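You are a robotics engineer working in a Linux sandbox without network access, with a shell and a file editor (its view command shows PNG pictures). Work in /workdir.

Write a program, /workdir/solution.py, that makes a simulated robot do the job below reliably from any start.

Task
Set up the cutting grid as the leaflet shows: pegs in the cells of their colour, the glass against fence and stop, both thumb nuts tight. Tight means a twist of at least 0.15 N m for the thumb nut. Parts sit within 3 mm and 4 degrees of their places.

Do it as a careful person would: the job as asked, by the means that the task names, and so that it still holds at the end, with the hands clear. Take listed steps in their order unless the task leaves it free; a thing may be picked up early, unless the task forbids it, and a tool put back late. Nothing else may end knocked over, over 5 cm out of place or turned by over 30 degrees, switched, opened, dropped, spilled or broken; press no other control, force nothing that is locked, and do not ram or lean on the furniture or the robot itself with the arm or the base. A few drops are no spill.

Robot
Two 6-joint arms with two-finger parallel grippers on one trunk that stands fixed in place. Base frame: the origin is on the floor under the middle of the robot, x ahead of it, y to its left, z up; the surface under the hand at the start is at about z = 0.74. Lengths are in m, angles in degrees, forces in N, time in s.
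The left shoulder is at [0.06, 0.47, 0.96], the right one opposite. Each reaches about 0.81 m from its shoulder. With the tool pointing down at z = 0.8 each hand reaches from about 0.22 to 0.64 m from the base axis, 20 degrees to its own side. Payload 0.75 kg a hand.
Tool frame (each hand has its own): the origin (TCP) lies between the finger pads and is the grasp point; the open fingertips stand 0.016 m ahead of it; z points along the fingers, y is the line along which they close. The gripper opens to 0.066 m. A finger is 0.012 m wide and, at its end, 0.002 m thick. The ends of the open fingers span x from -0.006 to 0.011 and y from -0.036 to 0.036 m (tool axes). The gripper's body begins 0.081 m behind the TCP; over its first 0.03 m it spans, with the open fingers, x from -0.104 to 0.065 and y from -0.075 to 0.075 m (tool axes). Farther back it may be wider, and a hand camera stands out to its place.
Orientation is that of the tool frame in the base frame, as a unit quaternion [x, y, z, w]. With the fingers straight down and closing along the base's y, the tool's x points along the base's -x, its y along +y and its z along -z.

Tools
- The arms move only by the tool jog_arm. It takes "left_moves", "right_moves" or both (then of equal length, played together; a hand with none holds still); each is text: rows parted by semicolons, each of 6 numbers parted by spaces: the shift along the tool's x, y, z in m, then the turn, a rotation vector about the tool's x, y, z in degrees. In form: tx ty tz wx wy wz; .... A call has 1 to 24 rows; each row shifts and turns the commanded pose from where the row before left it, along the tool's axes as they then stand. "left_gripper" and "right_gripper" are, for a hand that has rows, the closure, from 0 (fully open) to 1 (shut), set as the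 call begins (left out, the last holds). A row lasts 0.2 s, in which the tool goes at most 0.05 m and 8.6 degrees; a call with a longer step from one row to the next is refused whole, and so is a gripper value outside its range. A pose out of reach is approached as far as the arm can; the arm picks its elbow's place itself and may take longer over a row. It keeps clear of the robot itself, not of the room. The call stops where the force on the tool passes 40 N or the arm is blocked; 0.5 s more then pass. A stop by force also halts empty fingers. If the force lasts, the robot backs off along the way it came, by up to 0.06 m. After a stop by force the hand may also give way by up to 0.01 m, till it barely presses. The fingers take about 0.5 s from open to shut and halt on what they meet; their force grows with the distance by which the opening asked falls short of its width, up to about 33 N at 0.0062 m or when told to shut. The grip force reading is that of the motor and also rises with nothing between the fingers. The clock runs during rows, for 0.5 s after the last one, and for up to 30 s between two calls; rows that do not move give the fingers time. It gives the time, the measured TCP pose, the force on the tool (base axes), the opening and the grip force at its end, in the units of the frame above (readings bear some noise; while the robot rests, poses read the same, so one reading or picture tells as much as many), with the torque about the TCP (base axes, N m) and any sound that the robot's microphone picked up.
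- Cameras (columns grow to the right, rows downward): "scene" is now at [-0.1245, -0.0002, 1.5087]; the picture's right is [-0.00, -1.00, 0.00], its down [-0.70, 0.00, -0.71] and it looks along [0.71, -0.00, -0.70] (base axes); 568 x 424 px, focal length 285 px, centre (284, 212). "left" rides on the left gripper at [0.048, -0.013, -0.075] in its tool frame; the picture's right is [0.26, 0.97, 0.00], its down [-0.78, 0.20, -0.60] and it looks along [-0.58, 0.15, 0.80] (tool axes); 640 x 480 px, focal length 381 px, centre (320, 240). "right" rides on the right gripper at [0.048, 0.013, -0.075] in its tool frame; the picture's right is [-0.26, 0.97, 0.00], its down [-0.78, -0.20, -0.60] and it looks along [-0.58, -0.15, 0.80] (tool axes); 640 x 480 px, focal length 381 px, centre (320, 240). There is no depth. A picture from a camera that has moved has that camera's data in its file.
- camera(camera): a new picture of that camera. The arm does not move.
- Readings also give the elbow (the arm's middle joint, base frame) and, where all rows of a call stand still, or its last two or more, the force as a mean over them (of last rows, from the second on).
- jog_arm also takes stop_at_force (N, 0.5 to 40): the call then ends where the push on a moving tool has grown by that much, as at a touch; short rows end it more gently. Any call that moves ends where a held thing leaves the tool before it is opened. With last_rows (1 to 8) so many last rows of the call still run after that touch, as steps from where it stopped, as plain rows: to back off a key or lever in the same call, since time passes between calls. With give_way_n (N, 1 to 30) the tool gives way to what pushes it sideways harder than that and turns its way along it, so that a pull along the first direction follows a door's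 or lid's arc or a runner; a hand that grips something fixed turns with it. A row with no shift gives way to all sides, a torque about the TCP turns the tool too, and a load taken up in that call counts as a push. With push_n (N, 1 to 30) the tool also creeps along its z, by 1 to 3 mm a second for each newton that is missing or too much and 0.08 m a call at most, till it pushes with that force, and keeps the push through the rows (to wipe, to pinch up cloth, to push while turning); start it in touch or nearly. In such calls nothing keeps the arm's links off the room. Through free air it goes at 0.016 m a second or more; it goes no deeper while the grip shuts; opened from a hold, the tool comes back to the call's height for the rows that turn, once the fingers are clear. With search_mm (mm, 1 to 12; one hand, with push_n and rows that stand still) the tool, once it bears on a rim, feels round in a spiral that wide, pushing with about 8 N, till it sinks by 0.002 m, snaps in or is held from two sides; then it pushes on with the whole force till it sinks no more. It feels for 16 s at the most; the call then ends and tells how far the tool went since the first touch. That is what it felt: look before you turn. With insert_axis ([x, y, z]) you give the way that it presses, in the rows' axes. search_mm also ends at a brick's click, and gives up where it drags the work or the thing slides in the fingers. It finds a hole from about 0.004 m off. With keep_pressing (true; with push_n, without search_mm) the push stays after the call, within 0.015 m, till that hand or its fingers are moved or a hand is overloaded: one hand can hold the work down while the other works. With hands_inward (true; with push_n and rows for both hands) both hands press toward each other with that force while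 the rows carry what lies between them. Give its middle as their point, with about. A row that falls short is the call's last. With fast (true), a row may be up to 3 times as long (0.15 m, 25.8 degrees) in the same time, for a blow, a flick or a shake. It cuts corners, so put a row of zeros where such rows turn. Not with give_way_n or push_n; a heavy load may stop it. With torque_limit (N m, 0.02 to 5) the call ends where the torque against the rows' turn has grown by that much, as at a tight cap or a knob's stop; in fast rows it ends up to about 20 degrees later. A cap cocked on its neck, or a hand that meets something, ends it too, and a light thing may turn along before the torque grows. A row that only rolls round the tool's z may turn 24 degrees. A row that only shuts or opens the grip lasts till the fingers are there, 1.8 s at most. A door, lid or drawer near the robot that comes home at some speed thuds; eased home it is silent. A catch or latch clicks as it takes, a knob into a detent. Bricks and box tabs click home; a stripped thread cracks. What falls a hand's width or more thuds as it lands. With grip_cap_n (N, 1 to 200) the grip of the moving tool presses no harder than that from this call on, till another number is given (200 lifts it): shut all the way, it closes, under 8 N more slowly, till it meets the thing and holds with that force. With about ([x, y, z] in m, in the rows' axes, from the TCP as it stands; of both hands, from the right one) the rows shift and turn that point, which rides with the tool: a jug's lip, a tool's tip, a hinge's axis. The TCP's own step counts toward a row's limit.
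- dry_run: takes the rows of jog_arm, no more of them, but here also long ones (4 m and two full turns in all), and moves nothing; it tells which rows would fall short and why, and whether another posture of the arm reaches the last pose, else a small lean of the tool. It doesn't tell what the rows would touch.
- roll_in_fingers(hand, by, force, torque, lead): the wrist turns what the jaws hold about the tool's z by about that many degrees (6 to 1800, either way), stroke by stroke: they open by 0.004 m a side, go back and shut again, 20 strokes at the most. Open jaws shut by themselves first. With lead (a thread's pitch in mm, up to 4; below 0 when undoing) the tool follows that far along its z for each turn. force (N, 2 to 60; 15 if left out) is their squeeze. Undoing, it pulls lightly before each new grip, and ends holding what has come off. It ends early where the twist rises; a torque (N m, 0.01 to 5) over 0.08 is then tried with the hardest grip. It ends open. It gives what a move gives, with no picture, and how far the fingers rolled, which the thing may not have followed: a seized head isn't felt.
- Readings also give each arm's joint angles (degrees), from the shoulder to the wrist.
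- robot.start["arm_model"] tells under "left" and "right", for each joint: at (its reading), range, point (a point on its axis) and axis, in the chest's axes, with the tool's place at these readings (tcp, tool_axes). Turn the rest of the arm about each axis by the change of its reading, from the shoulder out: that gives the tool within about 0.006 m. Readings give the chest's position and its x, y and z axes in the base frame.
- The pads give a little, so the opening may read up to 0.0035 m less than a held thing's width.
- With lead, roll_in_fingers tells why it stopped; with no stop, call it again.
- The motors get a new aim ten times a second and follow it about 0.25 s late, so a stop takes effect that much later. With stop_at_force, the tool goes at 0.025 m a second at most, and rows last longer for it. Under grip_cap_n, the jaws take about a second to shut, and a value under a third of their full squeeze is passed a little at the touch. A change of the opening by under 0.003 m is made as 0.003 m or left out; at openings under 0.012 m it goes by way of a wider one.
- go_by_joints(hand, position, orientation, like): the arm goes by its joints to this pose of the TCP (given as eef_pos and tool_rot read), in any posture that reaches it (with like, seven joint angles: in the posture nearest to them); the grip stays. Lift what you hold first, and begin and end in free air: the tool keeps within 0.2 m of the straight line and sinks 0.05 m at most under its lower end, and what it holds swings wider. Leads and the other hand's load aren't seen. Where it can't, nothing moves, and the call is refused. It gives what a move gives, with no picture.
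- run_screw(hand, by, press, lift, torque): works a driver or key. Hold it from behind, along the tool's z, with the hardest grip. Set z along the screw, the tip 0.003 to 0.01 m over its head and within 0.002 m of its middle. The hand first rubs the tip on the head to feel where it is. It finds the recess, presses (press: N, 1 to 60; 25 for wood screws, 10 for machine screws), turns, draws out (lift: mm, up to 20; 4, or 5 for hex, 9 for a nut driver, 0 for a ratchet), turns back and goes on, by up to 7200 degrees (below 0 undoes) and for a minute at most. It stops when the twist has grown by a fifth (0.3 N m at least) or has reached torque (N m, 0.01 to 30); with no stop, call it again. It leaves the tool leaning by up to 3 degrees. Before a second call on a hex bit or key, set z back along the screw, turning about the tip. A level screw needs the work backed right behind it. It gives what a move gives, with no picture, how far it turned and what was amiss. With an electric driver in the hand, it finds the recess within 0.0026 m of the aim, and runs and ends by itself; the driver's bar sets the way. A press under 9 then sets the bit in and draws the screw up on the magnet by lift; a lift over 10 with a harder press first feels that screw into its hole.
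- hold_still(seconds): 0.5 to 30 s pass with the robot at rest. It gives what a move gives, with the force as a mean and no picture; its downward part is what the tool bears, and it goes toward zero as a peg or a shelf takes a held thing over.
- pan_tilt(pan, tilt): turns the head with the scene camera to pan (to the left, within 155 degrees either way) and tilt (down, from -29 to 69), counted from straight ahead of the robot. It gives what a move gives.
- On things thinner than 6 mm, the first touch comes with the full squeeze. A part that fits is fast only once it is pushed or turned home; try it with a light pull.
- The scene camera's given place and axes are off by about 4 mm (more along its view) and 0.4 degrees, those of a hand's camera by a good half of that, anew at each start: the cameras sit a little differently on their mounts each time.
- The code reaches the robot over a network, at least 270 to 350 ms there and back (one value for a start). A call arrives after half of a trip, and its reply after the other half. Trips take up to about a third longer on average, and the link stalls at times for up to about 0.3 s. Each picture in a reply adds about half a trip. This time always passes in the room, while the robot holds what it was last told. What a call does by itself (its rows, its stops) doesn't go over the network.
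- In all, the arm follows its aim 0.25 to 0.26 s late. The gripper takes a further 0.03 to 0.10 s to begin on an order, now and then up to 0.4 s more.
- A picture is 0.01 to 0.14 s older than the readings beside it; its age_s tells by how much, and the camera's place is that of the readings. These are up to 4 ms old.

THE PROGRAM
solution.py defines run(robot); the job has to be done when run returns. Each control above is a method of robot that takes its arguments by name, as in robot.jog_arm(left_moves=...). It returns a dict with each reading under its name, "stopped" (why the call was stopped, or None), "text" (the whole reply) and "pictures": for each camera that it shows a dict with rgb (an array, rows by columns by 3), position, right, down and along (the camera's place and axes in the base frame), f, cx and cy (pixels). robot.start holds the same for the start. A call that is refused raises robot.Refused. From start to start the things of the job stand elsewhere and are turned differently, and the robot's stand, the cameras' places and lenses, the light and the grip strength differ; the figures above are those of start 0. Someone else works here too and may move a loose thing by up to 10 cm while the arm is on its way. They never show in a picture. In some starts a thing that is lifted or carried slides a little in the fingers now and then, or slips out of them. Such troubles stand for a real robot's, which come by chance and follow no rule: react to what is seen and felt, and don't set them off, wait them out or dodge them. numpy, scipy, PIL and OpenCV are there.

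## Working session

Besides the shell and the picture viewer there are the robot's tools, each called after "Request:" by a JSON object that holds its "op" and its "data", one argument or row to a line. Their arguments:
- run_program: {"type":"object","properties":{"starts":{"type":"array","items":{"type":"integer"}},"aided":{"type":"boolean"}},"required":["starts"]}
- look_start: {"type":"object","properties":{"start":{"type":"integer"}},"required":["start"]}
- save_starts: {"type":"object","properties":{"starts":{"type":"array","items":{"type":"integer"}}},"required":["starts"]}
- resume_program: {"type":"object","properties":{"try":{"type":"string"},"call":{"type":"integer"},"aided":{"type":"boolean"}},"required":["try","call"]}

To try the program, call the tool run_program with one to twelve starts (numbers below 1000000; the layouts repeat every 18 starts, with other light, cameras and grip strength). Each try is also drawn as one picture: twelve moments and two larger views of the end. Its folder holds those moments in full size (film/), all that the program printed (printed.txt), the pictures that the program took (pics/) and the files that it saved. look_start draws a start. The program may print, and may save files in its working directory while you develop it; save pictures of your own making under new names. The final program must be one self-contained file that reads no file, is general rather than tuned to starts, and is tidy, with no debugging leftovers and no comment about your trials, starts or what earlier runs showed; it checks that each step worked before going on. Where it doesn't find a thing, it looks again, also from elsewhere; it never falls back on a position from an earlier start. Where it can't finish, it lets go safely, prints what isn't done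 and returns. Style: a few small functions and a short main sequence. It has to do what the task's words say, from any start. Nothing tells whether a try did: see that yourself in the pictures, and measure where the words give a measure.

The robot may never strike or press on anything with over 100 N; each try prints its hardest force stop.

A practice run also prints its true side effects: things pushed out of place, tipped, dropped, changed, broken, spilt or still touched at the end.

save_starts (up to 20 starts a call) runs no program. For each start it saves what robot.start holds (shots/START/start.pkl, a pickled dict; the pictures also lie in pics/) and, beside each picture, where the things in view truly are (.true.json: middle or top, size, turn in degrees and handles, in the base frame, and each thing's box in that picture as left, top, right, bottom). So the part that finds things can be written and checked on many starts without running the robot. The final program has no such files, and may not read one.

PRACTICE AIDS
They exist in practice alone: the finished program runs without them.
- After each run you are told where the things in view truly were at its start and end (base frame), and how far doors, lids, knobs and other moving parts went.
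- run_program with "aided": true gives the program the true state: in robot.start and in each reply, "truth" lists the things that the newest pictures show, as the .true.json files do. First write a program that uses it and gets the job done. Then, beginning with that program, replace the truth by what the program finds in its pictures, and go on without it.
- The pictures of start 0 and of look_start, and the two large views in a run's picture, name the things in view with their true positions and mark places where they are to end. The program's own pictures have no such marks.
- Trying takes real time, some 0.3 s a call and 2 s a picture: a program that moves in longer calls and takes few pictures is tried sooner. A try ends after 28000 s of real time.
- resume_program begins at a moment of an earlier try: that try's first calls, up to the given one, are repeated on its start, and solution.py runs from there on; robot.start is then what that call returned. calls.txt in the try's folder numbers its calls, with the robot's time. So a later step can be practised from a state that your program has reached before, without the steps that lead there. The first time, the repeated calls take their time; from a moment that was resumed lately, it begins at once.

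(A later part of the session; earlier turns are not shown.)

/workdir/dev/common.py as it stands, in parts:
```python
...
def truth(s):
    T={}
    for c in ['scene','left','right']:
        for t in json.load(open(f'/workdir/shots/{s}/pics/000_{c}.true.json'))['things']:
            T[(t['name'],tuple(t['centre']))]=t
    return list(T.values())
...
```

```bash
cd /workdir; ls; ls dev dev/src; cat dev/build.sh; cat solution.py; wc -l dev/src/*
```

```text
dev
pics
runs
shots
solution.py
start0
dev:
__pycache__
build.sh
common.py
kin.py
lib0.py
main.py
sheet0.png
sheet1.png
sheet2.png
src
t1.py
t2.py
t3.py
t4.py
t5.py
t6.py
t7.py
v.png
v2.png
vis0.py

dev/src:
a_base.py
b_arm.py
c_view.py
d_grid.py
f_cal.py
#!/bin/bash
# builds dev/main.py (with #DEV lines); "final" also writes a clean /workdir/solution.py
cd /workdir/dev; cat src/*.py > main.py
if [ "$1" = final ]; then grep -v '#DEV$' main.py > /workdir/solution.py; fi
import sys,pickle; sys.path.insert(0,'/workdir/dev')
from main import *
np.set_printoptions(suppress=True,linewidth=200,precision=3)
def tpose(t): return flat(*t['centre'],t['yaw']*DEG)
def run(robot):
    arms=[Arm(robot,s) for s in('left','right')]; L,R=arms
    for a in arms: a.go(park_pose(a),within=1)
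    T=robot.camera(camera='scene')['truth']
    g=[t for t in T if 'waffle' in t['name']][0]; print(g)
    grid=calibrate(arms,tpose(g)@flat(.006,-.005,.008,.02))
    rng=np.random.default_rng(0)
    for a in arms:
        for k in range(4):
            while True:
                p=frame([rng.uniform(.28,.6),a.sign*rng.uniform(-.05,.4),.85],pointing(rng.uniform(-2,2),rng.uniform(0,.4)))
                if a.ease(p)>0 and abs(a.joints(p)[5])<1.6 and p[0,3]<.55: break
            for dz,n in((0,1),(-.03,4),(-.033,1),(-.036,1),(-.039,1)):
                for i in range(n):
                    t=shifted(p,dz*UP); a.move(t); e=gap(a.pose,t)
                    print(a.side,dz,(e[:3]/MM).round(1),(e[3:]/DEG).round(2),'jerr',((a.q+a.offsets-a.joints(t))/DEG).round(2),'lag',((a.aim-a.q)/DEG).round(2))
            a.move(p)
        a.go(park_pose(a),within=1)
   86 dev/src/a_base.py
  122 dev/src/b_arm.py
   65 dev/src/c_view.py
   94 dev/src/d_grid.py
   55 dev/src/f_cal.py
  422 total
```

```bash
cd /workdir/dev; cat src/a_base.py src/b_arm.py
```

```text
"""Set up the glass cutting grid as its leaflet shows.

Both arms first calibrate themselves on the grid's lattice. Each part is then found by
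the scene camera, measured by a hand camera, measured again in the fingers and steered
onto its place. Poses are 4x4 matrices; lengths are in m and angles in radians.
"""
import itertools

import cv2
import numpy as np
from scipy.ndimage import map_coordinates
from scipy.optimize import least_squares
from scipy.spatial.transform import Rotation

MM, DEG = 0.001, np.pi / 180
UP = np.array([0.0, 0.0, 1.0])
TABLE = 0.74


class Trouble(Exception):
    """A step did not work out; the scene has to be looked at again."""


# ---------------------------------------------------------------- geometry

def frame(position=(0, 0, 0), rotation=np.eye(3)):
    pose = np.eye(4)
    pose[:3, :3], pose[:3, 3] = rotation, position
    return pose


def spin(axis, angle):
    """Rotation matrix about axis 0, 1 or 2."""
    c, s, i, j = np.cos(angle), np.sin(angle), (axis + 1) % 3, (axis + 2) % 3
    matrix = np.eye(3)
    matrix[i, i], matrix[i, j], matrix[j, i], matrix[j, j] = c, -s, s, c
    return matrix


def flat(x, y, z, yaw=0.0):
    return frame((x, y, z), spin(2, yaw))


def nudge(step):
    """Pose from a shift and a rotation vector."""
    return frame(step[:3], cv2.Rodrigues(np.array(step[3:], float))[0])


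def inverse(pose):
    return frame(-pose[:3, :3].T @ pose[:3, 3], pose[:3, :3].T)


def gap(a, b):
    """Shift and rotation vector that lead from pose b to pose a, in base axes."""
    return np.r_[a[:3, 3] - b[:3, 3], Rotation.from_matrix(a[:3, :3] @ b[:3, :3].T).as_rotvec()]


def place(pose, points):
    return np.asarray(points) @ pose[:3, :3].T + pose[:3, 3]


def shifted(pose, shift):
    return frame(pose[:3, 3] + shift, pose[:3, :3])


def yaw_of(pose):
    return np.arctan2(pose[1, 0], pose[0, 0])


def wrap(angle, period=2 * np.pi):
    return (angle + period / 2) % period - period / 2


def norm(vector):
    return np.linalg.norm(vector, axis=-1)


def pointing(heading, pitch=0.0):
    """Tool orientation: camera facing the heading, fingers leaning that way by pitch."""
    return spin(2, heading) @ spin(1, np.pi - pitch)


def corners(low, high):
    return np.array(list(itertools.product(*zip(low, high))), float)


# ---------------------------------------------------------------- arms

TIP = 0.016                                              # fingertips ahead of the TCP
OPEN = 0.066
PLAY = np.array([[-0.12, -1.0, -0.5, -0.2, -0.25, -0.2],  # command minus joint angle at
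                 [0.12, 0.7, 0.3, 0.2, 0.25, 0.2]]) * DEG  # which a joint moves down / up


class Arm:
    """One arm: kinematics, calibration and moves that make up for joint friction."""

    def __init__(self, robot, side):
        self.robot, self.side = robot, side
        self.sign = 1 if side == "left" else -1
        model = robot.start["arm_model"][side]
        points = np.array(model["point"] + [model["tcp"]])[[1, 3, 5, 7]]
        self.shoulder = points[0] + robot.start["chest position"]
        self.links = norm(np.diff(points, axis=0))
        self.offsets, self.mount = np.zeros(6), np.eye(4)
        picture = robot.start["pictures"][side]
        self.read(robot.start)
        self.lens = inverse(self.forward(self.q)) @ camera_pose(picture)
        self.aim, self.play = self.q.copy(), PLAY.copy()

    def forward(self, q):
        upper = spin(2, q[0]) @ spin(1, q[1])
        fore = upper @ spin(1, q[2])
        hand = fore @ spin(2, q[3]) @ spin(1, q[4]) @ spin(2, q[5])
        return frame(self.shoulder + self.links @ [upper[:, 2], fore[:, 2], hand[:, 2]], hand)

    def joints(self, pose):
        upper, fore, hand = self.links
        x, y, z = wrist = pose[:3, 3] - hand * pose[:3, 2] - self.shoulder
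        elbow = np.arccos(np.clip((wrist @ wrist - upper**2 - fore**2) / (2 * upper * fore), -1, 1))
        lift = np.arctan2(np.hypot(x, y), z) - np.arctan2(fore * np.sin(elbow), upper + fore * np.cos(elbow))
        waist = np.arctan2(y, x)
        r = (spin(2, waist) @ spin(1, lift + elbow)).T @ pose[:3, :3]
        return np.array([waist, lift, elbow, np.arctan2(r[1, 2], r[0, 2]),
                         np.arccos(np.clip(r[2, 2], -1, 1)), np.arctan2(r[2, 1], -r[2, 0])])

    def ease(self, pose):
        """Angle by which the tightest joint stays inside its useful range."""
        q = self.joints(pose)
        return min(q[2] - 22 * DEG, 140 * DEG - q[2], 75 * DEG - abs(q[3]),
                   q[4] - 22 * DEG, 115 * DEG - q[4], 160 * DEG - abs(q[5]))

    def bearing(self, point):
        return np.arctan2(point[1] - self.shoulder[1], point[0] - self.shoulder[0])

    @property
    def pose(self):
        return self.forward(self.q + self.offsets)

    def read(self, reply):
        rotation = Rotation.from_quat(reply[self.side + "_tool_rot"]).as_matrix()
        self.q = self.joints(frame(reply[self.side + "_eef_pos"], rotation))
        self.force = np.array(reply[self.side + "_wrist_force"])
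        self.width = reply[self.side + "_width"]

    def jog(self, path, **options):
        """Command these joint vectors, one row each. False if the arm was stopped."""
        poses = [self.forward(q) for q in [self.aim, *path]]
        steps = [gap(inverse(a) @ b, np.eye(4)) for a, b in zip(poses, poses[1:])]
        rows = [" ".join(f"{v:.6f}" for v in (*s[:3], *s[3:] / DEG)) for s in steps]
        for first in range(0, len(rows), 24):
            reply = self.robot.jog_arm(**{self.side + "_moves": ";".join(rows[first:first + 24])}, **options)
            self.read(reply)
            if reply["stopped"] or "out of reach" in reply["text"]:
                self.aim = self.q.copy()
                return False
        self.aim = np.array(path[-1])
        return True

    def line(self, aim, step):
        """Joint vectors that take the TCP straight to the aim, within the arm's reach."""
        begin, end = self.forward(self.aim)[:3, 3], self.forward(aim)[:3, 3]
        turn = np.abs(aim - self.aim)
        angle = min(turn.sum(), turn[[0, 3, 5]].sum() + abs((aim - self.aim)[[1, 2, 4]].sum()) + turn[4])
        count = int(max(norm(end - begin) / step, angle / (7.5 * DEG))) + 1
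        path = []
        for share in np.arange(1, count) / count:
            pose = self.forward(self.aim + share * (aim - self.aim))
            pose[:3, 3] = begin + share * (end - begin)
            wrist = pose[:3, 3] - self.links[2] * pose[:3, 2] - self.shoulder
            excess = max(norm(wrist) - 0.99 * self.links[:2].sum(), 0)
            path.append(self.joints(shifted(pose, -excess * wrist * [1, 1, 0] / norm(wrist[:2]))))
        return path + [aim]

    def move(self, pose, step=0.035, rest=1, **options):
        """One straight move, each joint commanded as far ahead as its friction needs."""
        before, goal = self.q, self.joints(pose) - self.offsets
        way, lag = goal - before, self.aim - before
        lead = np.where(way > 0, np.maximum(self.play[1], lag), np.minimum(self.play[0], lag))
        lead = np.where(np.abs(way) > 2 * DEG, np.where(way > 0, self.play[1], self.play[0]), lead)
        aim = np.where(np.abs(way) > 0.04 * DEG, goal + lead, self.aim)
        if not self.jog(self.line(aim, step) + [aim] * rest, **options):
            return False
        moved = (self.q - before) * np.sign(way) > 0.15 * DEG
        side = (way > 0).astype(int)
        for j in np.flatnonzero(moved):
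            self.play[side[j], j] += 0.6 * (self.aim[j] - self.q[j] - self.play[side[j], j])
        return True

    def go(self, pose, within=0.004, tries=6, **options):
        """Move through free air and correct until the TCP is that close."""
        for _ in range(tries):
            if not self.move(pose, **options):
                raise Trouble(f"the {self.side} arm was stopped on its way")
            miss = gap(pose, self.pose)
            if norm(miss[:3]) < within and norm(miss[3:]) < max(within * 6, 0.3 * DEG):
                break

    def grip(self, width, rows=4, **options):
        closure = float(np.clip(1 - width / OPEN, 0, 1))
        self.jog([self.aim] * rows, **{self.side + "_gripper": closure}, **options)

    def look(self):
        picture = self.robot.camera(camera=self.side)["pictures"][self.side]
        q = self.joints(camera_pose(picture) @ inverse(self.lens))
        return View(picture, self.forward(q + self.offsets) @ self.lens @ self.mount, self, q)
```

```bash
cd /workdir/dev; cat src/c_view.py src/d_grid.py src/f_cal.py; cat common.py
```

```text
# ---------------------------------------------------------------- pictures

def camera_pose(picture):
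    axes = np.c_[picture["right"], picture["down"], picture["along"]]
    return frame(picture["position"], Rotation.from_matrix(axes).as_matrix())


class View:
    """A picture with the pose of its camera and a mask of what the fingers hide."""

    def __init__(self, picture, camera, arm=None, q=None):
        self.rgb = np.asarray(picture["rgb"], np.float32)
        self.focal, self.centre = picture["f"], np.array([picture["cx"], picture["cy"]]) - 0.5
        self.camera, self.arm, self.q = camera, arm, q
        dark = (self.rgb.max(2) < 48).astype(np.uint8)
        self.hidden = cv2.dilate(cv2.morphologyEx(dark, cv2.MORPH_OPEN, np.ones((15, 15))), np.ones((7, 7)))
        if arm:
            self.tool, self.width = arm.forward(q + arm.offsets), arm.width

    def pixels(self, points):
        local = place(inverse(self.camera), points)
        return self.focal * local[..., :2] / np.maximum(local[..., 2:], 0.002) + self.centre

    def sample(self, image, points):
        return pick(image, self.pixels(points))

    def sees(self, points):
        uv = self.pixels(points)
        inside = (uv > 4).all(-1) & (uv < np.array(self.hidden.shape[::-1]) - 5).all(-1)
        return inside & (pick(self.hidden, uv, 0) == 0)

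    def rates(self, pose, points, directions):
        """Picture normals of edges of a model, and their pixel shift per nudge of its pose."""
        local = place(inverse(self.camera) @ pose, points)
        rotation = (inverse(self.camera) @ pose)[:3, :3]
        plane = np.cross(local, directions @ rotation.T)
        plane /= np.maximum(norm(plane[:, :2]), 1e-9)[:, None]
        pull = self.focal / local[:, 2:] * plane @ rotation
        return plane[:, :2], np.c_[pull, np.cross(points, pull)]


def pick(image, uv, order=1):
    if image.ndim == 3:
        return np.stack([pick(image[..., k], uv, order) for k in range(image.shape[2])], -1)
    return map_coordinates(image, [uv[..., 1], uv[..., 0]], order=order, mode="nearest")


def peak(response, offsets):
    """Place and height of the maximum in each row, between the samples."""
    k = np.clip(response.argmax(1), 1, len(offsets) - 2)
    left, top, right = (response[np.arange(len(k)), k + d] for d in (-1, 0, 1))
    between = np.clip((left - right) / np.minimum(2 * (left - 2 * top + right), -1e-9), -1, 1)
    return offsets[k] + between * (offsets[1] - offsets[0]), top * (top >= np.maximum(left, right))


def robust_step(rates, shifts, weights, scale, stiffness, home):
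    """Nudge that explains most of the pixel shifts, held by springs toward the nudge home."""
    step = np.zeros(6)
    for width in (1, 1, 0.6, 0.4, 0.4):
        w = weights / (1 + ((shifts - rates @ step) / np.maximum(scale * width, 0.5))**2)**2
        step = np.linalg.solve(rates.T @ (rates * w[:, None]) + np.diag(stiffness),
                               rates.T @ (w * shifts) + stiffness * home)
    return step


# ---------------------------------------------------------------- the grid

PITCH, WALL, COLUMNS, ROWS = 0.018, 0.002, 16, 12
DECK = TABLE + 0.016                                     # the grid's frame lies on its top
GRID_HALF = np.array([COLUMNS, ROWS]) * PITCH / 2 + WALL / 2
MARKED = {"red": [(1, 3), (5, 3)], "yellow": [(1, 5), (1, 6)], "blue": [(7, 1), (8, 1), (7, 10), (8, 10)]}
TINTS = {"grey": (0, 0, 0), "green": (-0.2, 0.22, -0.02), "red": (0.7, -0.35, -0.35),
         "yellow": (0.55, 0.35, -0.9), "blue": (-0.6, -0.1, 0.7)}


def cell(i, j):
    return np.stack(np.broadcast_arrays((i - (COLUMNS - 1) / 2) * PITCH, (j - (ROWS - 1) / 2) * PITCH, 0.0), -1)


def wall_points():
    """Points on the middle of the walls' tops, with the direction of their wall."""
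    rows = [(*cell(i + a, j + b), *direction)
            for along in (-0.22, 0, 0.22)
            for a, b, direction in ((-0.5, along, (0, 1, 0)), (along, -0.5, (1, 0, 0)))
            for i in range(COLUMNS + direction[1]) for j in range(ROWS + direction[0])]
    return np.array(rows)[:, :3], np.array(rows)[:, 3:]


WALLS, WALL_WAYS = wall_points()


def snap_to_walls(view, light, pose, chosen, reach, guess, stiffness):
    """One fitting step of the chosen wall points to bright bands in the picture."""
    points, ways = WALLS[chosen], WALL_WAYS[chosen]
    across = np.cross(ways, UP)
    rates = view.rates(pose, points, ways)[1]
    scale = np.sum(rates[:, :3] * across, 1)
    offsets, blur = np.linspace(-reach, reach, 25), np.maximum(0.4 * MM, 1 / np.abs(scale))[:, None]

    def level(shift):
        return view.sample(light, place(pose, points[:, None] + across[:, None] * (offsets + shift)[..., None]))

    rise, fall = (np.maximum(level(s * (WALL / 2 - blur)) - level(s * (WALL / 2 + blur)), 0) for s in (-1, 1))
    shifts, strength = peak(np.sqrt(rise * fall), offsets)
    step = robust_step(rates, shifts * scale, strength > 0.12, np.abs(scale) * reach / 2,
                       stiffness, gap(inverse(pose) @ guess, np.eye(4)))
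    return pose @ nudge(step), (strength > 0.12) & (np.abs(shifts * scale - rates @ step) < 0.7)


def match_cells(view, pose):
    """Shift the lattice by whole cells so that colours and outline fit; also their share."""
    margin, names = 3, list(TINTS)
    i, j = np.mgrid[-margin:COLUMNS + margin, -margin:ROWS + margin]
    points = place(pose, cell(i, j))
    seen, inside = view.sees(points), (i >= 0) & (i < COLUMNS) & (j >= 0) & (j < ROWS)
    tint = np.log(view.sample(cv2.GaussianBlur(view.rgb, (0, 0), 1.5), points) + 4)
    tint -= tint.mean(-1, keepdims=True)
    tint -= np.median(tint[seen & inside], 0)
    found = norm(tint[..., None, :] - list(TINTS.values())).argmin(-1)
    pattern = np.where(inside, 0, 1)
    for colour, cells in MARKED.items():
        pattern[tuple(np.array(cells).T + margin)] = names.index(colour)

    def misfit(shift):
        expected = np.roll(pattern, shift, (0, 1))
        wrong = (expected != found) & (expected != 1) | (expected == 1) & (found == 0)
        return np.sum(seen * wrong * np.where(expected > 1, 5, 1)) + 0.5 * norm(shift)

    shift = min(itertools.product(range(-margin, margin + 1), repeat=2), key=misfit)
    return pose @ flat(shift[0] * PITCH, shift[1] * PITCH, 0), misfit(shift)


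def fit_grid(view, guess):
    """The grid's pose from its lattice, grown outward from a patch; None if it doesn't fit."""
    light = np.log(cv2.GaussianBlur(view.rgb.mean(2), (0, 0), 0.7) + 12)
    seen = view.sees(place(guess, WALLS))
    if seen.sum() < 80:
        return None
    uv = view.pixels(place(guess, WALLS[seen]))
    seed = WALLS[seen][norm(uv - np.median(uv, 0)).argmin()]
    distance = norm(WALLS - seed)
    patch = WALLS[seen & (distance < 0.04)]
    span = np.arange(-9, 9, 1.5) * MM
    tried = [guess @ flat(*seed + [x, y, 0], turn * DEG) @ frame(-seed)
             for x in span for y in span for turn in (-6, -3, 0, 3, 6)]
    pose = tried[view.sample(light, np.array([place(t, patch) for t in tried])).mean(1).argmax()]
    springs = np.array([1e4] * 3 + [4e3] * 3)
    for radius, reach in ((30, 5), (45, 5), (60, 5), (80, 4), (110, 4), (150, 4), (400, 3), (400, 2)):
        chosen = view.sees(place(pose, WALLS)) & (distance < radius * MM)
        pose, good = snap_to_walls(view, light, pose, chosen, reach * MM, guess, springs)
    if good.sum() < 60:
        return None
    pose, misfit = match_cells(view, pose)
    for reach in (2, 1.2, 1):
        pose, good = snap_to_walls(view, light, pose, view.sees(place(pose, WALLS)), reach * MM, pose, springs / 100)
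    print('   grid fit', good.sum(), len(good), 'misfit', round(misfit, 1))  #DEV
    return pose if good.sum() > 60 and good.mean() > 0.7 and misfit < 14 else None


# ---------------------------------------------------------------- calibration

def solve_calibration(arms, shots, grid):
    """Joint offsets, camera mounts and grid pose that explain the shots; also the worst miss."""
    spread = np.r_[np.tile(np.r_[[3 * DEG] * 6, 2 * MM, 2 * MM, 4 * MM, [0.3 * DEG] * 3], 2), 0.02, 0.02, 0.1]

    def misses(x):
        values = x * spread
        for arm, own in zip(arms, values[:24].reshape(2, 12)):
            arm.offsets, arm.mount = own[:6], nudge(own[6:])
        pose = grid @ flat(*values[24:26], 0, values[26])
        errors = [gap(pose @ seen @ inverse(arm.lens @ arm.mount), arm.forward(q + arm.offsets))
                  for arm, q, seen in shots]
        return np.array(errors) / ([0.5 * MM] * 3 + [0.1 * DEG] * 3), pose

    best = least_squares(lambda x: np.r_[misses(x)[0].ravel(), x], np.zeros(27), method="lm").x
    errors, pose = misses(best)
    return pose, np.abs(errors).max()


def viewpoint(arm, target, turn, pitch, height):
    """A reachable tool pose at that height whose camera looks at the target, or near it."""
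    rotation = pointing(arm.bearing(target) + turn, pitch)
    lens = frame(rotation=rotation) @ arm.lens
    depth = (target[2] - height - lens[2, 3]) / lens[2, 2]
    pose = frame(target - depth * lens[:3, 2] - lens[:3, 3], rotation)
    back = (arm.shoulder - pose[:3, 3]) * [1, 1, 0]
    for _ in range(30):
        if arm.joints(pose)[2] > 35 * DEG:
            break
        pose = shifted(pose, 0.01 * back / norm(back))
    return pose


def park_pose(arm):
    return frame((0.27, arm.sign * 0.56, 1.0), pointing(0))


def calibrate(arms, grid):
    """Look at the grid from many postures with each arm."""
    shots = []
    for arm in arms:
        for turn, pitch, height in ((0, 0, 0.95), (-35, -15, 0.93), (-70, 0, 0.88), (-30, 20, 0.86), (0, 0, 0.85),
                                    (0, 25, 0.86), (35, 15, 0.86), (70, -5, 0.88), (20, -20, 0.88)):
            arm.go(viewpoint(arm, grid[:3, 3], arm.sign * turn * DEG, pitch * DEG, height), within=1, rest=2)
            view = arm.look()
            pose = fit_grid(view, grid)
            if pose is not None:
                shots.append((arm, view.q, inverse(pose) @ view.camera))
                grid, worst = solve_calibration(arms, shots, grid)
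                print('  cal', arm.side, round(worst, 1), (arm.offsets / DEG).round(2), (arm.mount[:3, 3] / MM).round(1), grid[:2, 3].round(4), round(yaw_of(grid) / DEG, 2))  #DEV
        arm.go(park_pose(arm), within=1)
    return grid


import json,pickle,numpy as np,cv2
from PIL import Image
from scipy.spatial.transform import Rotation as Rot
def truth(s):
    T={}
    for c in ['scene','left','right']:
        for t in json.load(open(f'/workdir/shots/{s}/pics/000_{c}.true.json'))['things']:
            T[(t['name'],tuple(t['centre']))]=t
    return list(T.values())
def start(s): return pickle.load(open(f'/workdir/shots/{s}/start.pkl','rb'))
def proj(p,X):
    d=np.asarray(X,float)-p['position']
    z=d@p['along']
    return np.stack([p['cx']+p['f']*(d@p['right'])/z,p['cy']+p['f']*(d@p['down'])/z],-1)
def Rz(a): return Rot.from_euler('z',a,degrees=True).as_matrix()
def loadpic(path):
    p=json.load(open(path.replace('.png','.json')))
    for k in('position','right','down','along'): p[k]=np.array(p[k])
    p['rgb']=np.array(Image.open(path).convert('RGB'))
    return p
def sheet(ims,cols,path):
    h=max(i.shape[0] for i in ims); w=max(i.shape[1] for i in ims)
    rows=(len(ims)+cols-1)//cols
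    S=np.zeros((rows*h,cols*w,3),np.uint8)
    for k,i in enumerate(ims): S[k//cols*h:k//cols*h+i.shape[0],k%cols*w:k%cols*w+i.shape[1]]=i
    Image.fromarray(S).save(path)
```

View /workdir/start0/pics/000_scene.png

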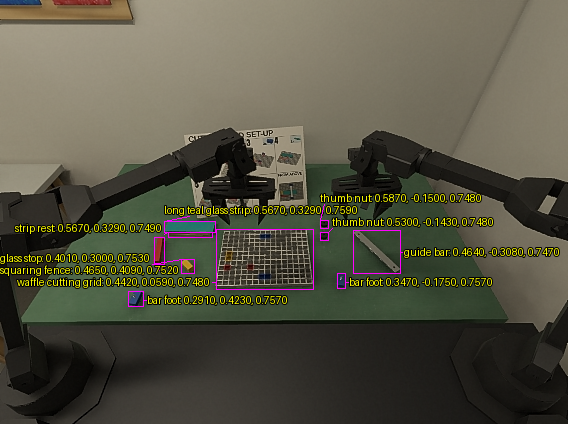

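View /workdir/start0/pics/000_right.png

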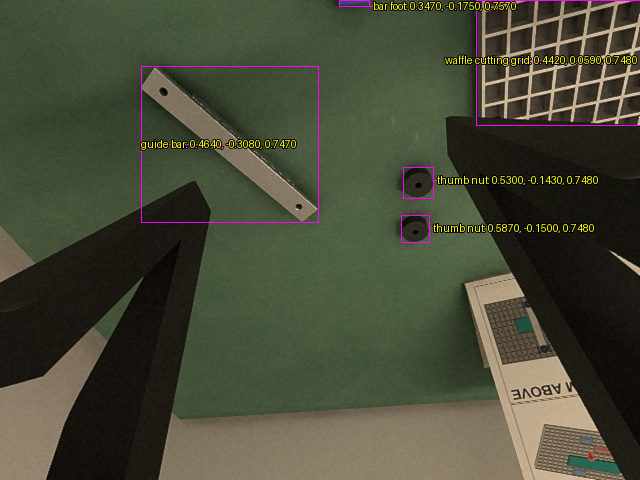

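```bash
cd /workdir; ls runs; ls runs/010_start5 runs/010_start5/pics | head -60; cat runs/010_start5/printed.txt | head -120; python -c "
import sys; sys.path.insert(0,'dev')
from common import *
for t in truth(0): print(t)
"; nproc; python -V
```

```text
002_start1
003_start0
004_start0
005_start0
006_start0
007_start0
010_start5
runs/010_start5:
calls.txt
film
film.png
pics
printed.txt
solution.py

runs/010_start5/pics:
000_left.json
000_left.png
000_right.json
000_right.png
000_scene.json
000_scene.png
005_scene.json
005_scene.png
007_left.json
007_left.png
010_left.json
010_left.png
012_left.json
012_left.png
015_left.json
015_left.png
018_left.json
018_left.png
020_left.json
020_left.png
023_left.json
023_left.png
026_left.json
026_left.png
029_left.json
029_left.png
033_right.json
033_right.png
036_right.json
036_right.png
038_right.json
038_right.png
041_right.json
041_right.png
044_right.json
044_right.png
046_right.json
046_right.png
049_right.json
049_right.png
051_right.json
051_right.png
054_right.json
054_right.png
{'name': 'waffle cutting grid', 'centre': [0.51, 0.001, 0.748], 'size': [0.29, 0.218, 0.016], 'yaw': -100.0, 'tilt': 0, 'foot_top_z': [0.74, 0.756]}
   grid fit 1054 1089 misfit 5.5
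  cal left 0.0 [-0.35  0.08  0.58 -0.73  2.66  0.46] [-0.   0.2 -0.3] [0.498 0.004] -98.03
   grid fit 1069 1103 misfit 15.0
   grid fit 1052 1080 misfit 8.0
  cal left 0.1 [ 0.34  0.11  0.37 -0.6   2.75  3.12] [-0.8  0.8  0.9] [0.501 0.002] -100.05
   grid fit 1045 1084 misfit 8.0
  cal left 0.3 [ 0.21  0.36 -0.49 -0.61  3.36  2.68] [-1.4 -0.4  2.7] [ 0.501 -0.   ] -99.76
   grid fit 861 906 misfit 9.0
  cal left 0.4 [ 0.16  0.35 -0.48 -0.61  3.34  2.7 ] [-1.4 -0.4  2.8] [ 0.5   -0.001] -99.82
   grid fit 963 1023 misfit 30.0
   grid fit 956 983 misfit 46.0
   grid fit 744 758 misfit 22.0
   grid fit 718 735 misfit 0.0
  cal left 0.4 [ 0.11  0.35 -0.46 -0.6   3.32  2.62] [-1.4 -0.3  2.9] [ 0.5   -0.001] -99.8
   grid fit 1123 1125 misfit 14.7
   grid fit 1046 1052 misfit 10.5
  cal right 0.4 [ 0.69 -0.61  0.63  0.3  -1.12 -3.2 ] [ 0.  -0.4 -0.2] [0.507 0.006] -98.93
   grid fit 958 968 misfit 8.0
  cal right 0.5 [ 0.58 -0.14 -0.15  0.39 -0.62 -3.43] [ 0.4 -0.1 -0.4] [0.508 0.007] -98.84
   grid fit 1118 1126 misfit 30.0
   grid fit 919 951 misfit 32.0
   grid fit 1022 1037 misfit 48.0
   grid fit 920 938 misfit 50.0
   grid fit 710 713 misfit 5.0
  cal right 0.5 [ 0.55  0.07 -0.51  0.46 -0.42 -3.58] [-0.3  0.6 -0.1] [0.509 0.008] -98.75
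   grid fit 742 745 misfit 0.0
  cal right 0.4 [ 0.56  0.13 -0.54  0.46 -0.43 -3.52] [-0.1  0.8 -0.5] [0.509 0.008] -98.81
left 0 [3.6 3.1 1.2] [ 0.69 -0.78  0.62] jerr [ 0.1   0.04 -0.3   1.05  0.17 -0.61] lag [-0.19  0.42 -0.06  0.29 -0.1   0.24]
left -0.03 [ 1.9 -3.   5.7] [-0.25 -0.36 -0.11] jerr [-0.11  0.4  -1.89  0.07  1.06 -0.01] lag [-0.08  0.03  1.57  0.02 -1.01  0.25]
left -0.03 [-2.1 -0.6 -3.8] [ 0.14  0.42 -0.43] jerr [-0.13  0.34  0.06 -0.18  0.    0.34] lag [ 0.05 -1.26  1.52  0.21 -1.02 -0.1 ]
left -0.03 [ 1.1 -2.8 -2.5] [-0.52 -0.58 -0.35] jerr [-0.13  0.16  0.18  0.01 -1.12  0.22] lag [ 0.18 -1.42 -0.36  0.5   0.1  -0.32]
left -0.03 [ 2.3 -0.8  0.2] [-0.17 -0.28 -0.1 ] jerr [ 0.07  0.37 -0.76  0.07  0.07  0.17] lag [ 0.1  -1.79  0.41  0.44  0.04 -0.49]
left -0.033 [-2.5  2.1 -4.7] [0.67 0.52 0.48] jerr [-0.06  0.19  0.54  0.13  0.1  -0.56] lag [-0.04 -1.99  0.7   0.02 -0.38  0.07]
left -0.036 [-1.3 -0.4  0.7] [-0.11  0.2   0.15] jerr [-0.05 -0.2   0.27 -0.22 -0.   -0.16] lag [ 0.01 -1.79 -0.1   0.23 -0.37  0.23]
left -0.039 [ 0.9 -1.6  4.1] [-0.42 -0.34 -0.26] jerr [-0.03 -0.32 -0.18 -0.08 -0.04  0.24] lag [ 0.03  0.51  0.07  0.58 -0.33 -0.01]
left 0 [-3.  -4.   1.4] [-0.38  0.08 -0.53] jerr [-0.38 -0.5   0.51 -0.54 -0.13  0.42] lag [ 0.32 -1.76  0.41  0.94 -0.21 -0.39]
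left -0.03 [-1.   0.3  1.6] [-0.11  0.07 -0.1 ] jerr [ 0.06 -0.35  0.23 -0.27  0.09  0.35] lag [ 0.26  0.54  0.38  1.2  -0.36 -0.58]
left -0.03 [-1.7  0.2 -1.3] [-0.06  0.31  0.03] jerr [ 0.02 -0.    0.25 -0.22  0.02  0.12] lag [-0.12  0.54  0.14  1.42 -0.38 -0.7 ]
left -0.03 [-1.6  0.3 -2.1] [ 0.07  0.34 -0.06] jerr [-0.    0.12  0.21 -0.07 -0.    0.1 ] lag [-0.1   0.42 -0.07  1.49 -0.36 -0.8 ]
left -0.03 [ 0.8 -0.5  0.7] [ 0.23 -0.24 -0.03] jerr [-0.16  0.02 -0.13  0.46  0.03 -0.4 ] lag [ 0.05 -1.98  0.06  1.03 -0.39 -0.39]
left -0.033 [-1.  -1.6 -1.1] [-0.75  0.15  0.03] jerr [ 0.09 -0.03  0.23 -1.03 -0.4   0.61] lag [ 0.14  0.52  0.24  1.23  0.   -0.56]
left -0.036 [-1.4 -0.1 -1.5] [ 0.13  0.22 -0.04] jerr [-0.08  0.08  0.18  0.1   0.   -0.1 ] lag [-0.02  0.44  0.06  1.12  0.01 -0.46]
left -0.039 [-0.2 -0.2 -0.3] [-0.14 -0.09 -0.1 ] jerr [ 0.02 -0.05  0.17 -0.11 -0.28  0.13] lag [ 0.15  0.51 -0.11  1.2   0.16 -0.6 ]
left 0 [ 1.2 -0.   2.3] [-0.09 -0.51 -0.06] jerr [ 0.02 -0.35  0.03  0.04 -0.2   0.06] lag [ 0.15 -1.45  0.3   0.9  -0.05 -0.53]
left -0.03 [-0.7  0.4  0.6] [-0.09  0.05 -0.19] jerr [ 0.08 -0.18  0.15 -0.13  0.05  0.36] lag [ 0.09  0.67  0.16  1.07 -0.01 -0.88]
left -0.03 [-1.2  0.2 -1.7] [ 0.05  0.45 -0.19] jerr [ 0.02  0.25 -0.01 -0.08  0.21  0.26] lag [-0.08  0.42 -0.07  1.21 -0.22 -1.15]
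left -0.03 [-0.2 -0.3  0.2] [0.13 0.19 0.46] jerr [-0.09  0.07 -0.16  0.1   0.31 -0.6 ] lag [ 0.03 -1.66  0.08  1.12 -0.53 -0.55]
left -0.03 [ 2.1 -0.8  1.9] [-0.07 -0.69  0.05] jerr [-0.09 -0.24 -0.04  0.14 -0.4  -0.22] lag [ 0.25 -1.42  0.26  0.88 -0.13 -0.32]
left -0.033 [ 0.1 -0.6  0.6] [ 0.   -0.04 -0.02] jerr [-0.08 -0.06 -0.05  0.02  0.07 -0.07] lag [ 0.33  0.55  0.32  0.86 -0.19 -0.25]
left -0.036 [-0.1 -0.3  0.1] [ 0.02  0.12 -0.02] jerr [-0.04  0.04 -0.11 -0.01  0.18 -0.01] lag [ 0.37  0.51  0.42  0.88 -0.38 -0.24]
left -0.039 [-0.1 -0.1 -0.2] [ 0.03  0.12 -0.02] jerr [-0.01  0.07 -0.08 -0.01  0.13  0.01] lag [ 0.39  0.44  0.5   0.88 -0.51 -0.26]
left 0 [-0.4  1.7 -0.6] [ 0.08 -0.04  0.22] jerr [ 0.11 -0.14  0.38  0.13 -0.21 -0.21] lag [-0.16  0.61 -0.34  0.99 -0.08 -0.35]
left -0.03 [ 0.6 -0.6  2.2] [-0.11 -0.57 -0.14] jerr [-0.1  -0.39  0.28  0.27 -0.42 -0.16] lag [-0.06  0.95 -0.06  0.77  0.01 -0.36]
left -0.03 [-0.9  0.3 -3.4] [ 0.55  0.21 -0.06] jerr [-0.17  0.47 -0.09  0.42  0.13 -0.3 ] lag [ 0.28  0.48 -0.1   0.35 -0.12 -0.06]
left -0.03 [-0.6 -0.3 -0.8] [-0.27  0.25  0.34] jerr [ 0.07  0.07 -0.01 -0.41  0.02 -0.07] lag [ 0.21 -1.71  0.06  0.76 -0.18  0.  ]
left -0.03 [0.3 0.1 0.8] [ 0.05 -0.11 -0.01] jerr [-0.01 -0.07 -0.03  0.11  0.04 -0.06] lag [-0.07 -1.64  0.08  0.77 -0.19  0.06]
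left -0.033 [-0.1 -0.7  1.9] [ 0.02  0.01 -0.37] jerr [-0.07 -0.17 -0.09 -0.03  0.24  0.35] lag [-0.01  0.78  0.18  0.8  -0.43 -0.26]
left -0.036 [ 0.3 -0.7  0.1] [-0.03  0.11 -0.26] jerr [-0.01  0.12 -0.26 -0.13  0.17  0.34] lag [ 0.18  0.66  0.44  0.94 -0.6  -0.77]
left -0.039 [ 0.7  0.  -0.7] [-0.09 -0.08  0.15] jerr [ 0.05  0.11 -0.05 -0.02 -0.16 -0.11] lag [ 0.11  0.56  0.49  0.97 -0.44 -0.67]
right 0 [ 0.6 -2.3  3.9] [-0.12 -0.47  0.34] jerr [-0.18 -0.85  0.22 -0.46  0.32 -0.24] lag [ 0.22  0.9  -0.58  0.15 -0.23  0.21]
right -0.03 [4.7 3.6 4.8] [ 0.36 -0.92 -0.01] jerr [ 0.16 -0.32 -0.77 -0.52  0.19  0.55] lag [ 0.05  0.87  0.28  0.49 -0.29 -0.34]
right -0.03 [1.3 2.2 0.2] [ 0.1  -0.13 -0.02] jerr [ 0.17  0.23 -0.39 -0.04  0.01  0.21] lag [-0.11  0.64  0.67  0.55 -0.29 -0.55]
right -0.03 [-2.4 -1.2 -2.5] [-0.25  0.31 -0.04] jerr [ 0.1   0.21  0.36 -0.05 -0.15  0.19] lag [-0.21 -1.07  0.32  0.56 -0.13 -0.74]
right -0.03 [ 0.  -0.3 -0.7] [ 0.1  -0.02 -0.02] jerr [-0.09  0.06  0.13  0.08 -0.28 -0.11] lag [-0.11 -1.13 -0.57  0.49  0.15 -0.63]
right -0.033 [1.2 1.3 1.4] [ 0.12 -0.47 -0.14] jerr [ 0.19 -0.15 -0.1  -0.45 -0.15  0.68] lag [-0.1   0.84 -0.46  0.73 -0.04 -0.84]
right -0.036 [-0.7  0.3 -0.8] [ 0.1  -0.02 -0.14] jerr [ 0.09  0.04  0.18  0.02 -0.29  0.24] lag [-0.19  0.79  0.17  0.7   0.19 -1.08]
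right -0.039 [-0.2 -1.1 -0.6] [-0.41  0.19  0.52] jerr [-0.04  0.14 -0.06 -0.2   0.29 -0.43] lag [-0.14  0.65 -0.45  0.75 -0.22 -0.65]
right 0 [-0.7  0.  -2.1] [ 0.1   0.03 -0.07] jerr [ 0.03  0.02  0.38  0.08 -0.45  0.09] lag [-0.05  0.69 -1.03  0.45  0.4  -0.43]
right -0.03 [-0.9  0.2 -1.2] [-0.09  0.34  0.13] jerr [ 0.01  0.2  -0.15  0.22  0.25 -0.22] lag [-0.03  0.5   0.39  0.23 -0.17 -0.21]
right -0.03 [-0.6 -0.8 -2.6] [-0.42  0.17  0.22] jerr [ 0.04  0.29 -0.05 -0.18  0.16 -0.12] lag [-0.06 -1.24  0.43  0.41 -0.34 -0.09]
right -0.03 [-0.7 -0.8 -2.6] [-0.29  0.19 -0.  ] jerr [ 0.02  0.23  0.06 -0.09  0.05  0.05] lag [-0.08 -1.47  0.37  0.57 -0.39 -0.14]
right -0.03 [2.2 2.3 0.4] [ 0.27 -0.41  0.02] jerr [ 0.04  0.3  -0.6  -0.11 -0.18  0.07] lag [-0.1  -1.76 -0.27  0.68 -0.21 -0.47]
right -0.033 [0.2 0.5 0.4] [ 0.1  -0.09  0.02] jerr [ 0.02 -0.03 -0.01  0.01 -0.1   0.01] lag [-0.12 -1.7   0.34  0.67 -0.11 -0.48]
right -0.036 [-1.4 -0.7 -1.9] [-0.21  0.44 -0.11] jerr [-0.01  0.17  0.02  0.17  0.27  0.02] lag [-0.1   0.41  0.32  0.52 -0.4  -0.51]
right -0.039 [ 0.2 -0.2 -1.6] [-0.16 -0.02  0.22] jerr [ 0.01  0.2  -0.06 -0.12 -0.05 -0.17] lag [-0.11  0.28  0.4   0.63 -0.34 -0.36]
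right 0 [1.4 2.9 5. ] [ 0.49 -0.78 -0.01] jerr [ 0.35 -0.84 -0.21  0.03  0.11  0.35] lag [-0.31 -0.79  0.54  0.54 -0.37 -0.63]
right -0.03 [ 1. -0.  2.] [ 0.38 -0.71 -0.05] jerr [-0.1  -0.6   0.32  0.09 -0.51 -0.16] lag [-0.21  0.96  0.22  0.47  0.19 -0.47]
right -0.03 [-0.7 -0.4 -0.5] [ 0.04  0.3  -0.17] jerr [-0.13  0.09  0.02  0.28  0.14 -0.17] lag [ 0.09  0.87 -0.46  0.19  0.05 -0.14]
right -0.03 [0.5 1.3 2.1] [ 0.23 -0.28  0.38] jerr [ 0.12 -0.38 -0.07  0.15  0.11 -0.38] lag [-0.02 -0.74 -0.37  0.04 -0.13  0.24]
right -0.03 [0.9 0.1 1. ] [ 0.15 -0.3  -0.45] jerr [-0.04 -0.23  0.05 -0.04 -0.18  0.43] lag [-0.15  1.04  0.27  0.08  0.05 -0.19]
right -0.033 [-1.6 -0.4 -1. ] [-0.28  0.37 -0.17] jerr [ 0.14  0.15  0.04 -0.2   0.24  0.49] lag [-0.16  0.89  0.27  0.7  -0.22 -0.96]
right -0.036 [-0.1  0.7  0.3] [ 0.1  -0.09  0.48] jerr [ 0.07 -0.07  0.01  0.14 -0.03 -0.52] lag [-0.24  0.98  0.31  0.56 -0.18 -0.44]
right -0.039 [0.5 0.5 0. ] [ 0.07 -0.22 -0.2 ] jerr [ 0.08 -0.02  0.05 -0.07 -0.27  0.32] lag [-0.32  1.    0.27  0.66  0.09 -0.57]
right 0 [-1.7  0.3 -1.2] [-0.04  0.14  0.19] jerr [ 0.13 -0.02  0.31  0.02 -0.14 -0.07] lag [-0.18  1.   -0.92  0.08  0.48  0.09]
right -0.03 [-0.9 -0.7 -0.8] [-0.1   0.29 -0.15] jerr [-0.05  0.1   0.04  0.04  0.17  0.07] lag [-0.14  0.9   0.25  0.04 -0.18  0.02]
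right -0.03 [-0.4 -0.4 -1.2] [ 0.06 -0.09  0.1 ] jerr [-0.04  0.02  0.27  0.02 -0.4  -0.14] lag [-0.07 -0.88  0.02  0.02  0.21 -0.31]
right -0.03 [0.4 0.  0.4] [-0.07  0.13  0.1 ] jerr [-0.01  0.08 -0.23  0.    0.3  -0.13] lag [-0.1  -0.94 -0.57  0.04  0.12  0.16]
right -0.03 [-0.   0.1  0.5] [ 0.09  0.16 -0.15] jerr [-0.06  0.   -0.13  0.21  0.24 -0.05] lag [-0.05 -0.94  0.4  -0.17 -0.16  0.21]
right -0.033 [-1.4 -1.5 -2.1] [-0.16  0.19 -0.16] jerr [-0.08  0.12  0.33 -0.1  -0.21  0.15] lag [ 0.03  0.81  0.07 -0.07  0.05  0.06]
right -0.036 [ 0.3  1.2 -0.5] [ 0.19  0.1  -0.25] jerr [ 0.04  0.19 -0.2   0.29  0.03  0.1 ] lag [-0.01  0.68 -0.46  0.25  0.02 -0.47]
right -0.039 [ 0.6  0.9 -0. ] [0.12 0.01 0.26] jerr [ 0.03  0.11 -0.2   0.15  0.03 -0.33] lag [-0.    0.64  0.35 -0.16 -0.01 -0.14]
{'name': 'waffle cutting grid', 'centre': [0.442, 0.059, 0.748], 'size': [0.29, 0.218, 0.016], 'yaw': -89.0, 'tilt': 0, 'foot_top_z': [0.74, 0.756], 'box': [476, 0, 640, 125]}
{'name': 'squaring fence', 'centre': [0.465, 0.409, 0.752], 'size': [0.1, 0.018, 0.024], 'yaw': 10.0, 'tilt': 0, 'foot_top_z': [0.74, 0.764]}
{'name': 'glass stop', 'centre': [0.401, 0.3, 0.753], 'size': [0.018, 0.04, 0.026], 'yaw': 136.0, 'tilt': 0, 'foot_top_z': [0.74, 0.766]}
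{'name': 'bar foot', 'centre': [0.291, 0.423, 0.757], 'size': [0.04, 0.022, 0.035], 'yaw': 175.0, 'tilt': 0, 'foot_top_z': [0.74, 0.775]}
{'name': 'bar foot', 'centre': [0.347, -0.175, 0.757], 'size': [0.04, 0.022, 0.035], 'yaw': -10.0, 'tilt': 0, 'foot_top_z': [0.74, 0.775], 'box': [339, 0, 369, 6]}
{'name': 'long teal glass strip', 'centre': [0.567, 0.329, 0.759], 'size': [0.17, 0.05, 0.003], 'yaw': -92.0, 'tilt': 0, 'foot_top_z': [0.758, 0.761]}
{'name': 'guide bar', 'centre': [0.464, -0.308, 0.747], 'size': [0.024, 0.194, 0.014], 'yaw': -58.0, 'tilt': 0, 'foot_top_z': [0.74, 0.754], 'box': [141, 66, 318, 222]}
{'name': 'thumb nut', 'centre': [0.53, -0.143, 0.748], 'size': [0.028, 0.028, 0.016], 'yaw': -130.0, 'tilt': 0, 'foot_top_z': [0.74, 0.756], 'box': [403, 167, 433, 198]}
{'name': 'thumb nut', 'centre': [0.587, -0.15, 0.748], 'size': [0.028, 0.028, 0.016], 'yaw': -90.0, 'tilt': 0, 'foot_top_z': [0.74, 0.756], 'box': [401, 215, 429, 242]}
{'name': 'strip rest', 'centre': [0.567, 0.329, 0.749], 'size': [0.15, 0.06, 0.018], 'yaw': -92.0, 'tilt': 0, 'foot_top_z': [0.74, 0.758]}
2
Python 3.13.15
```

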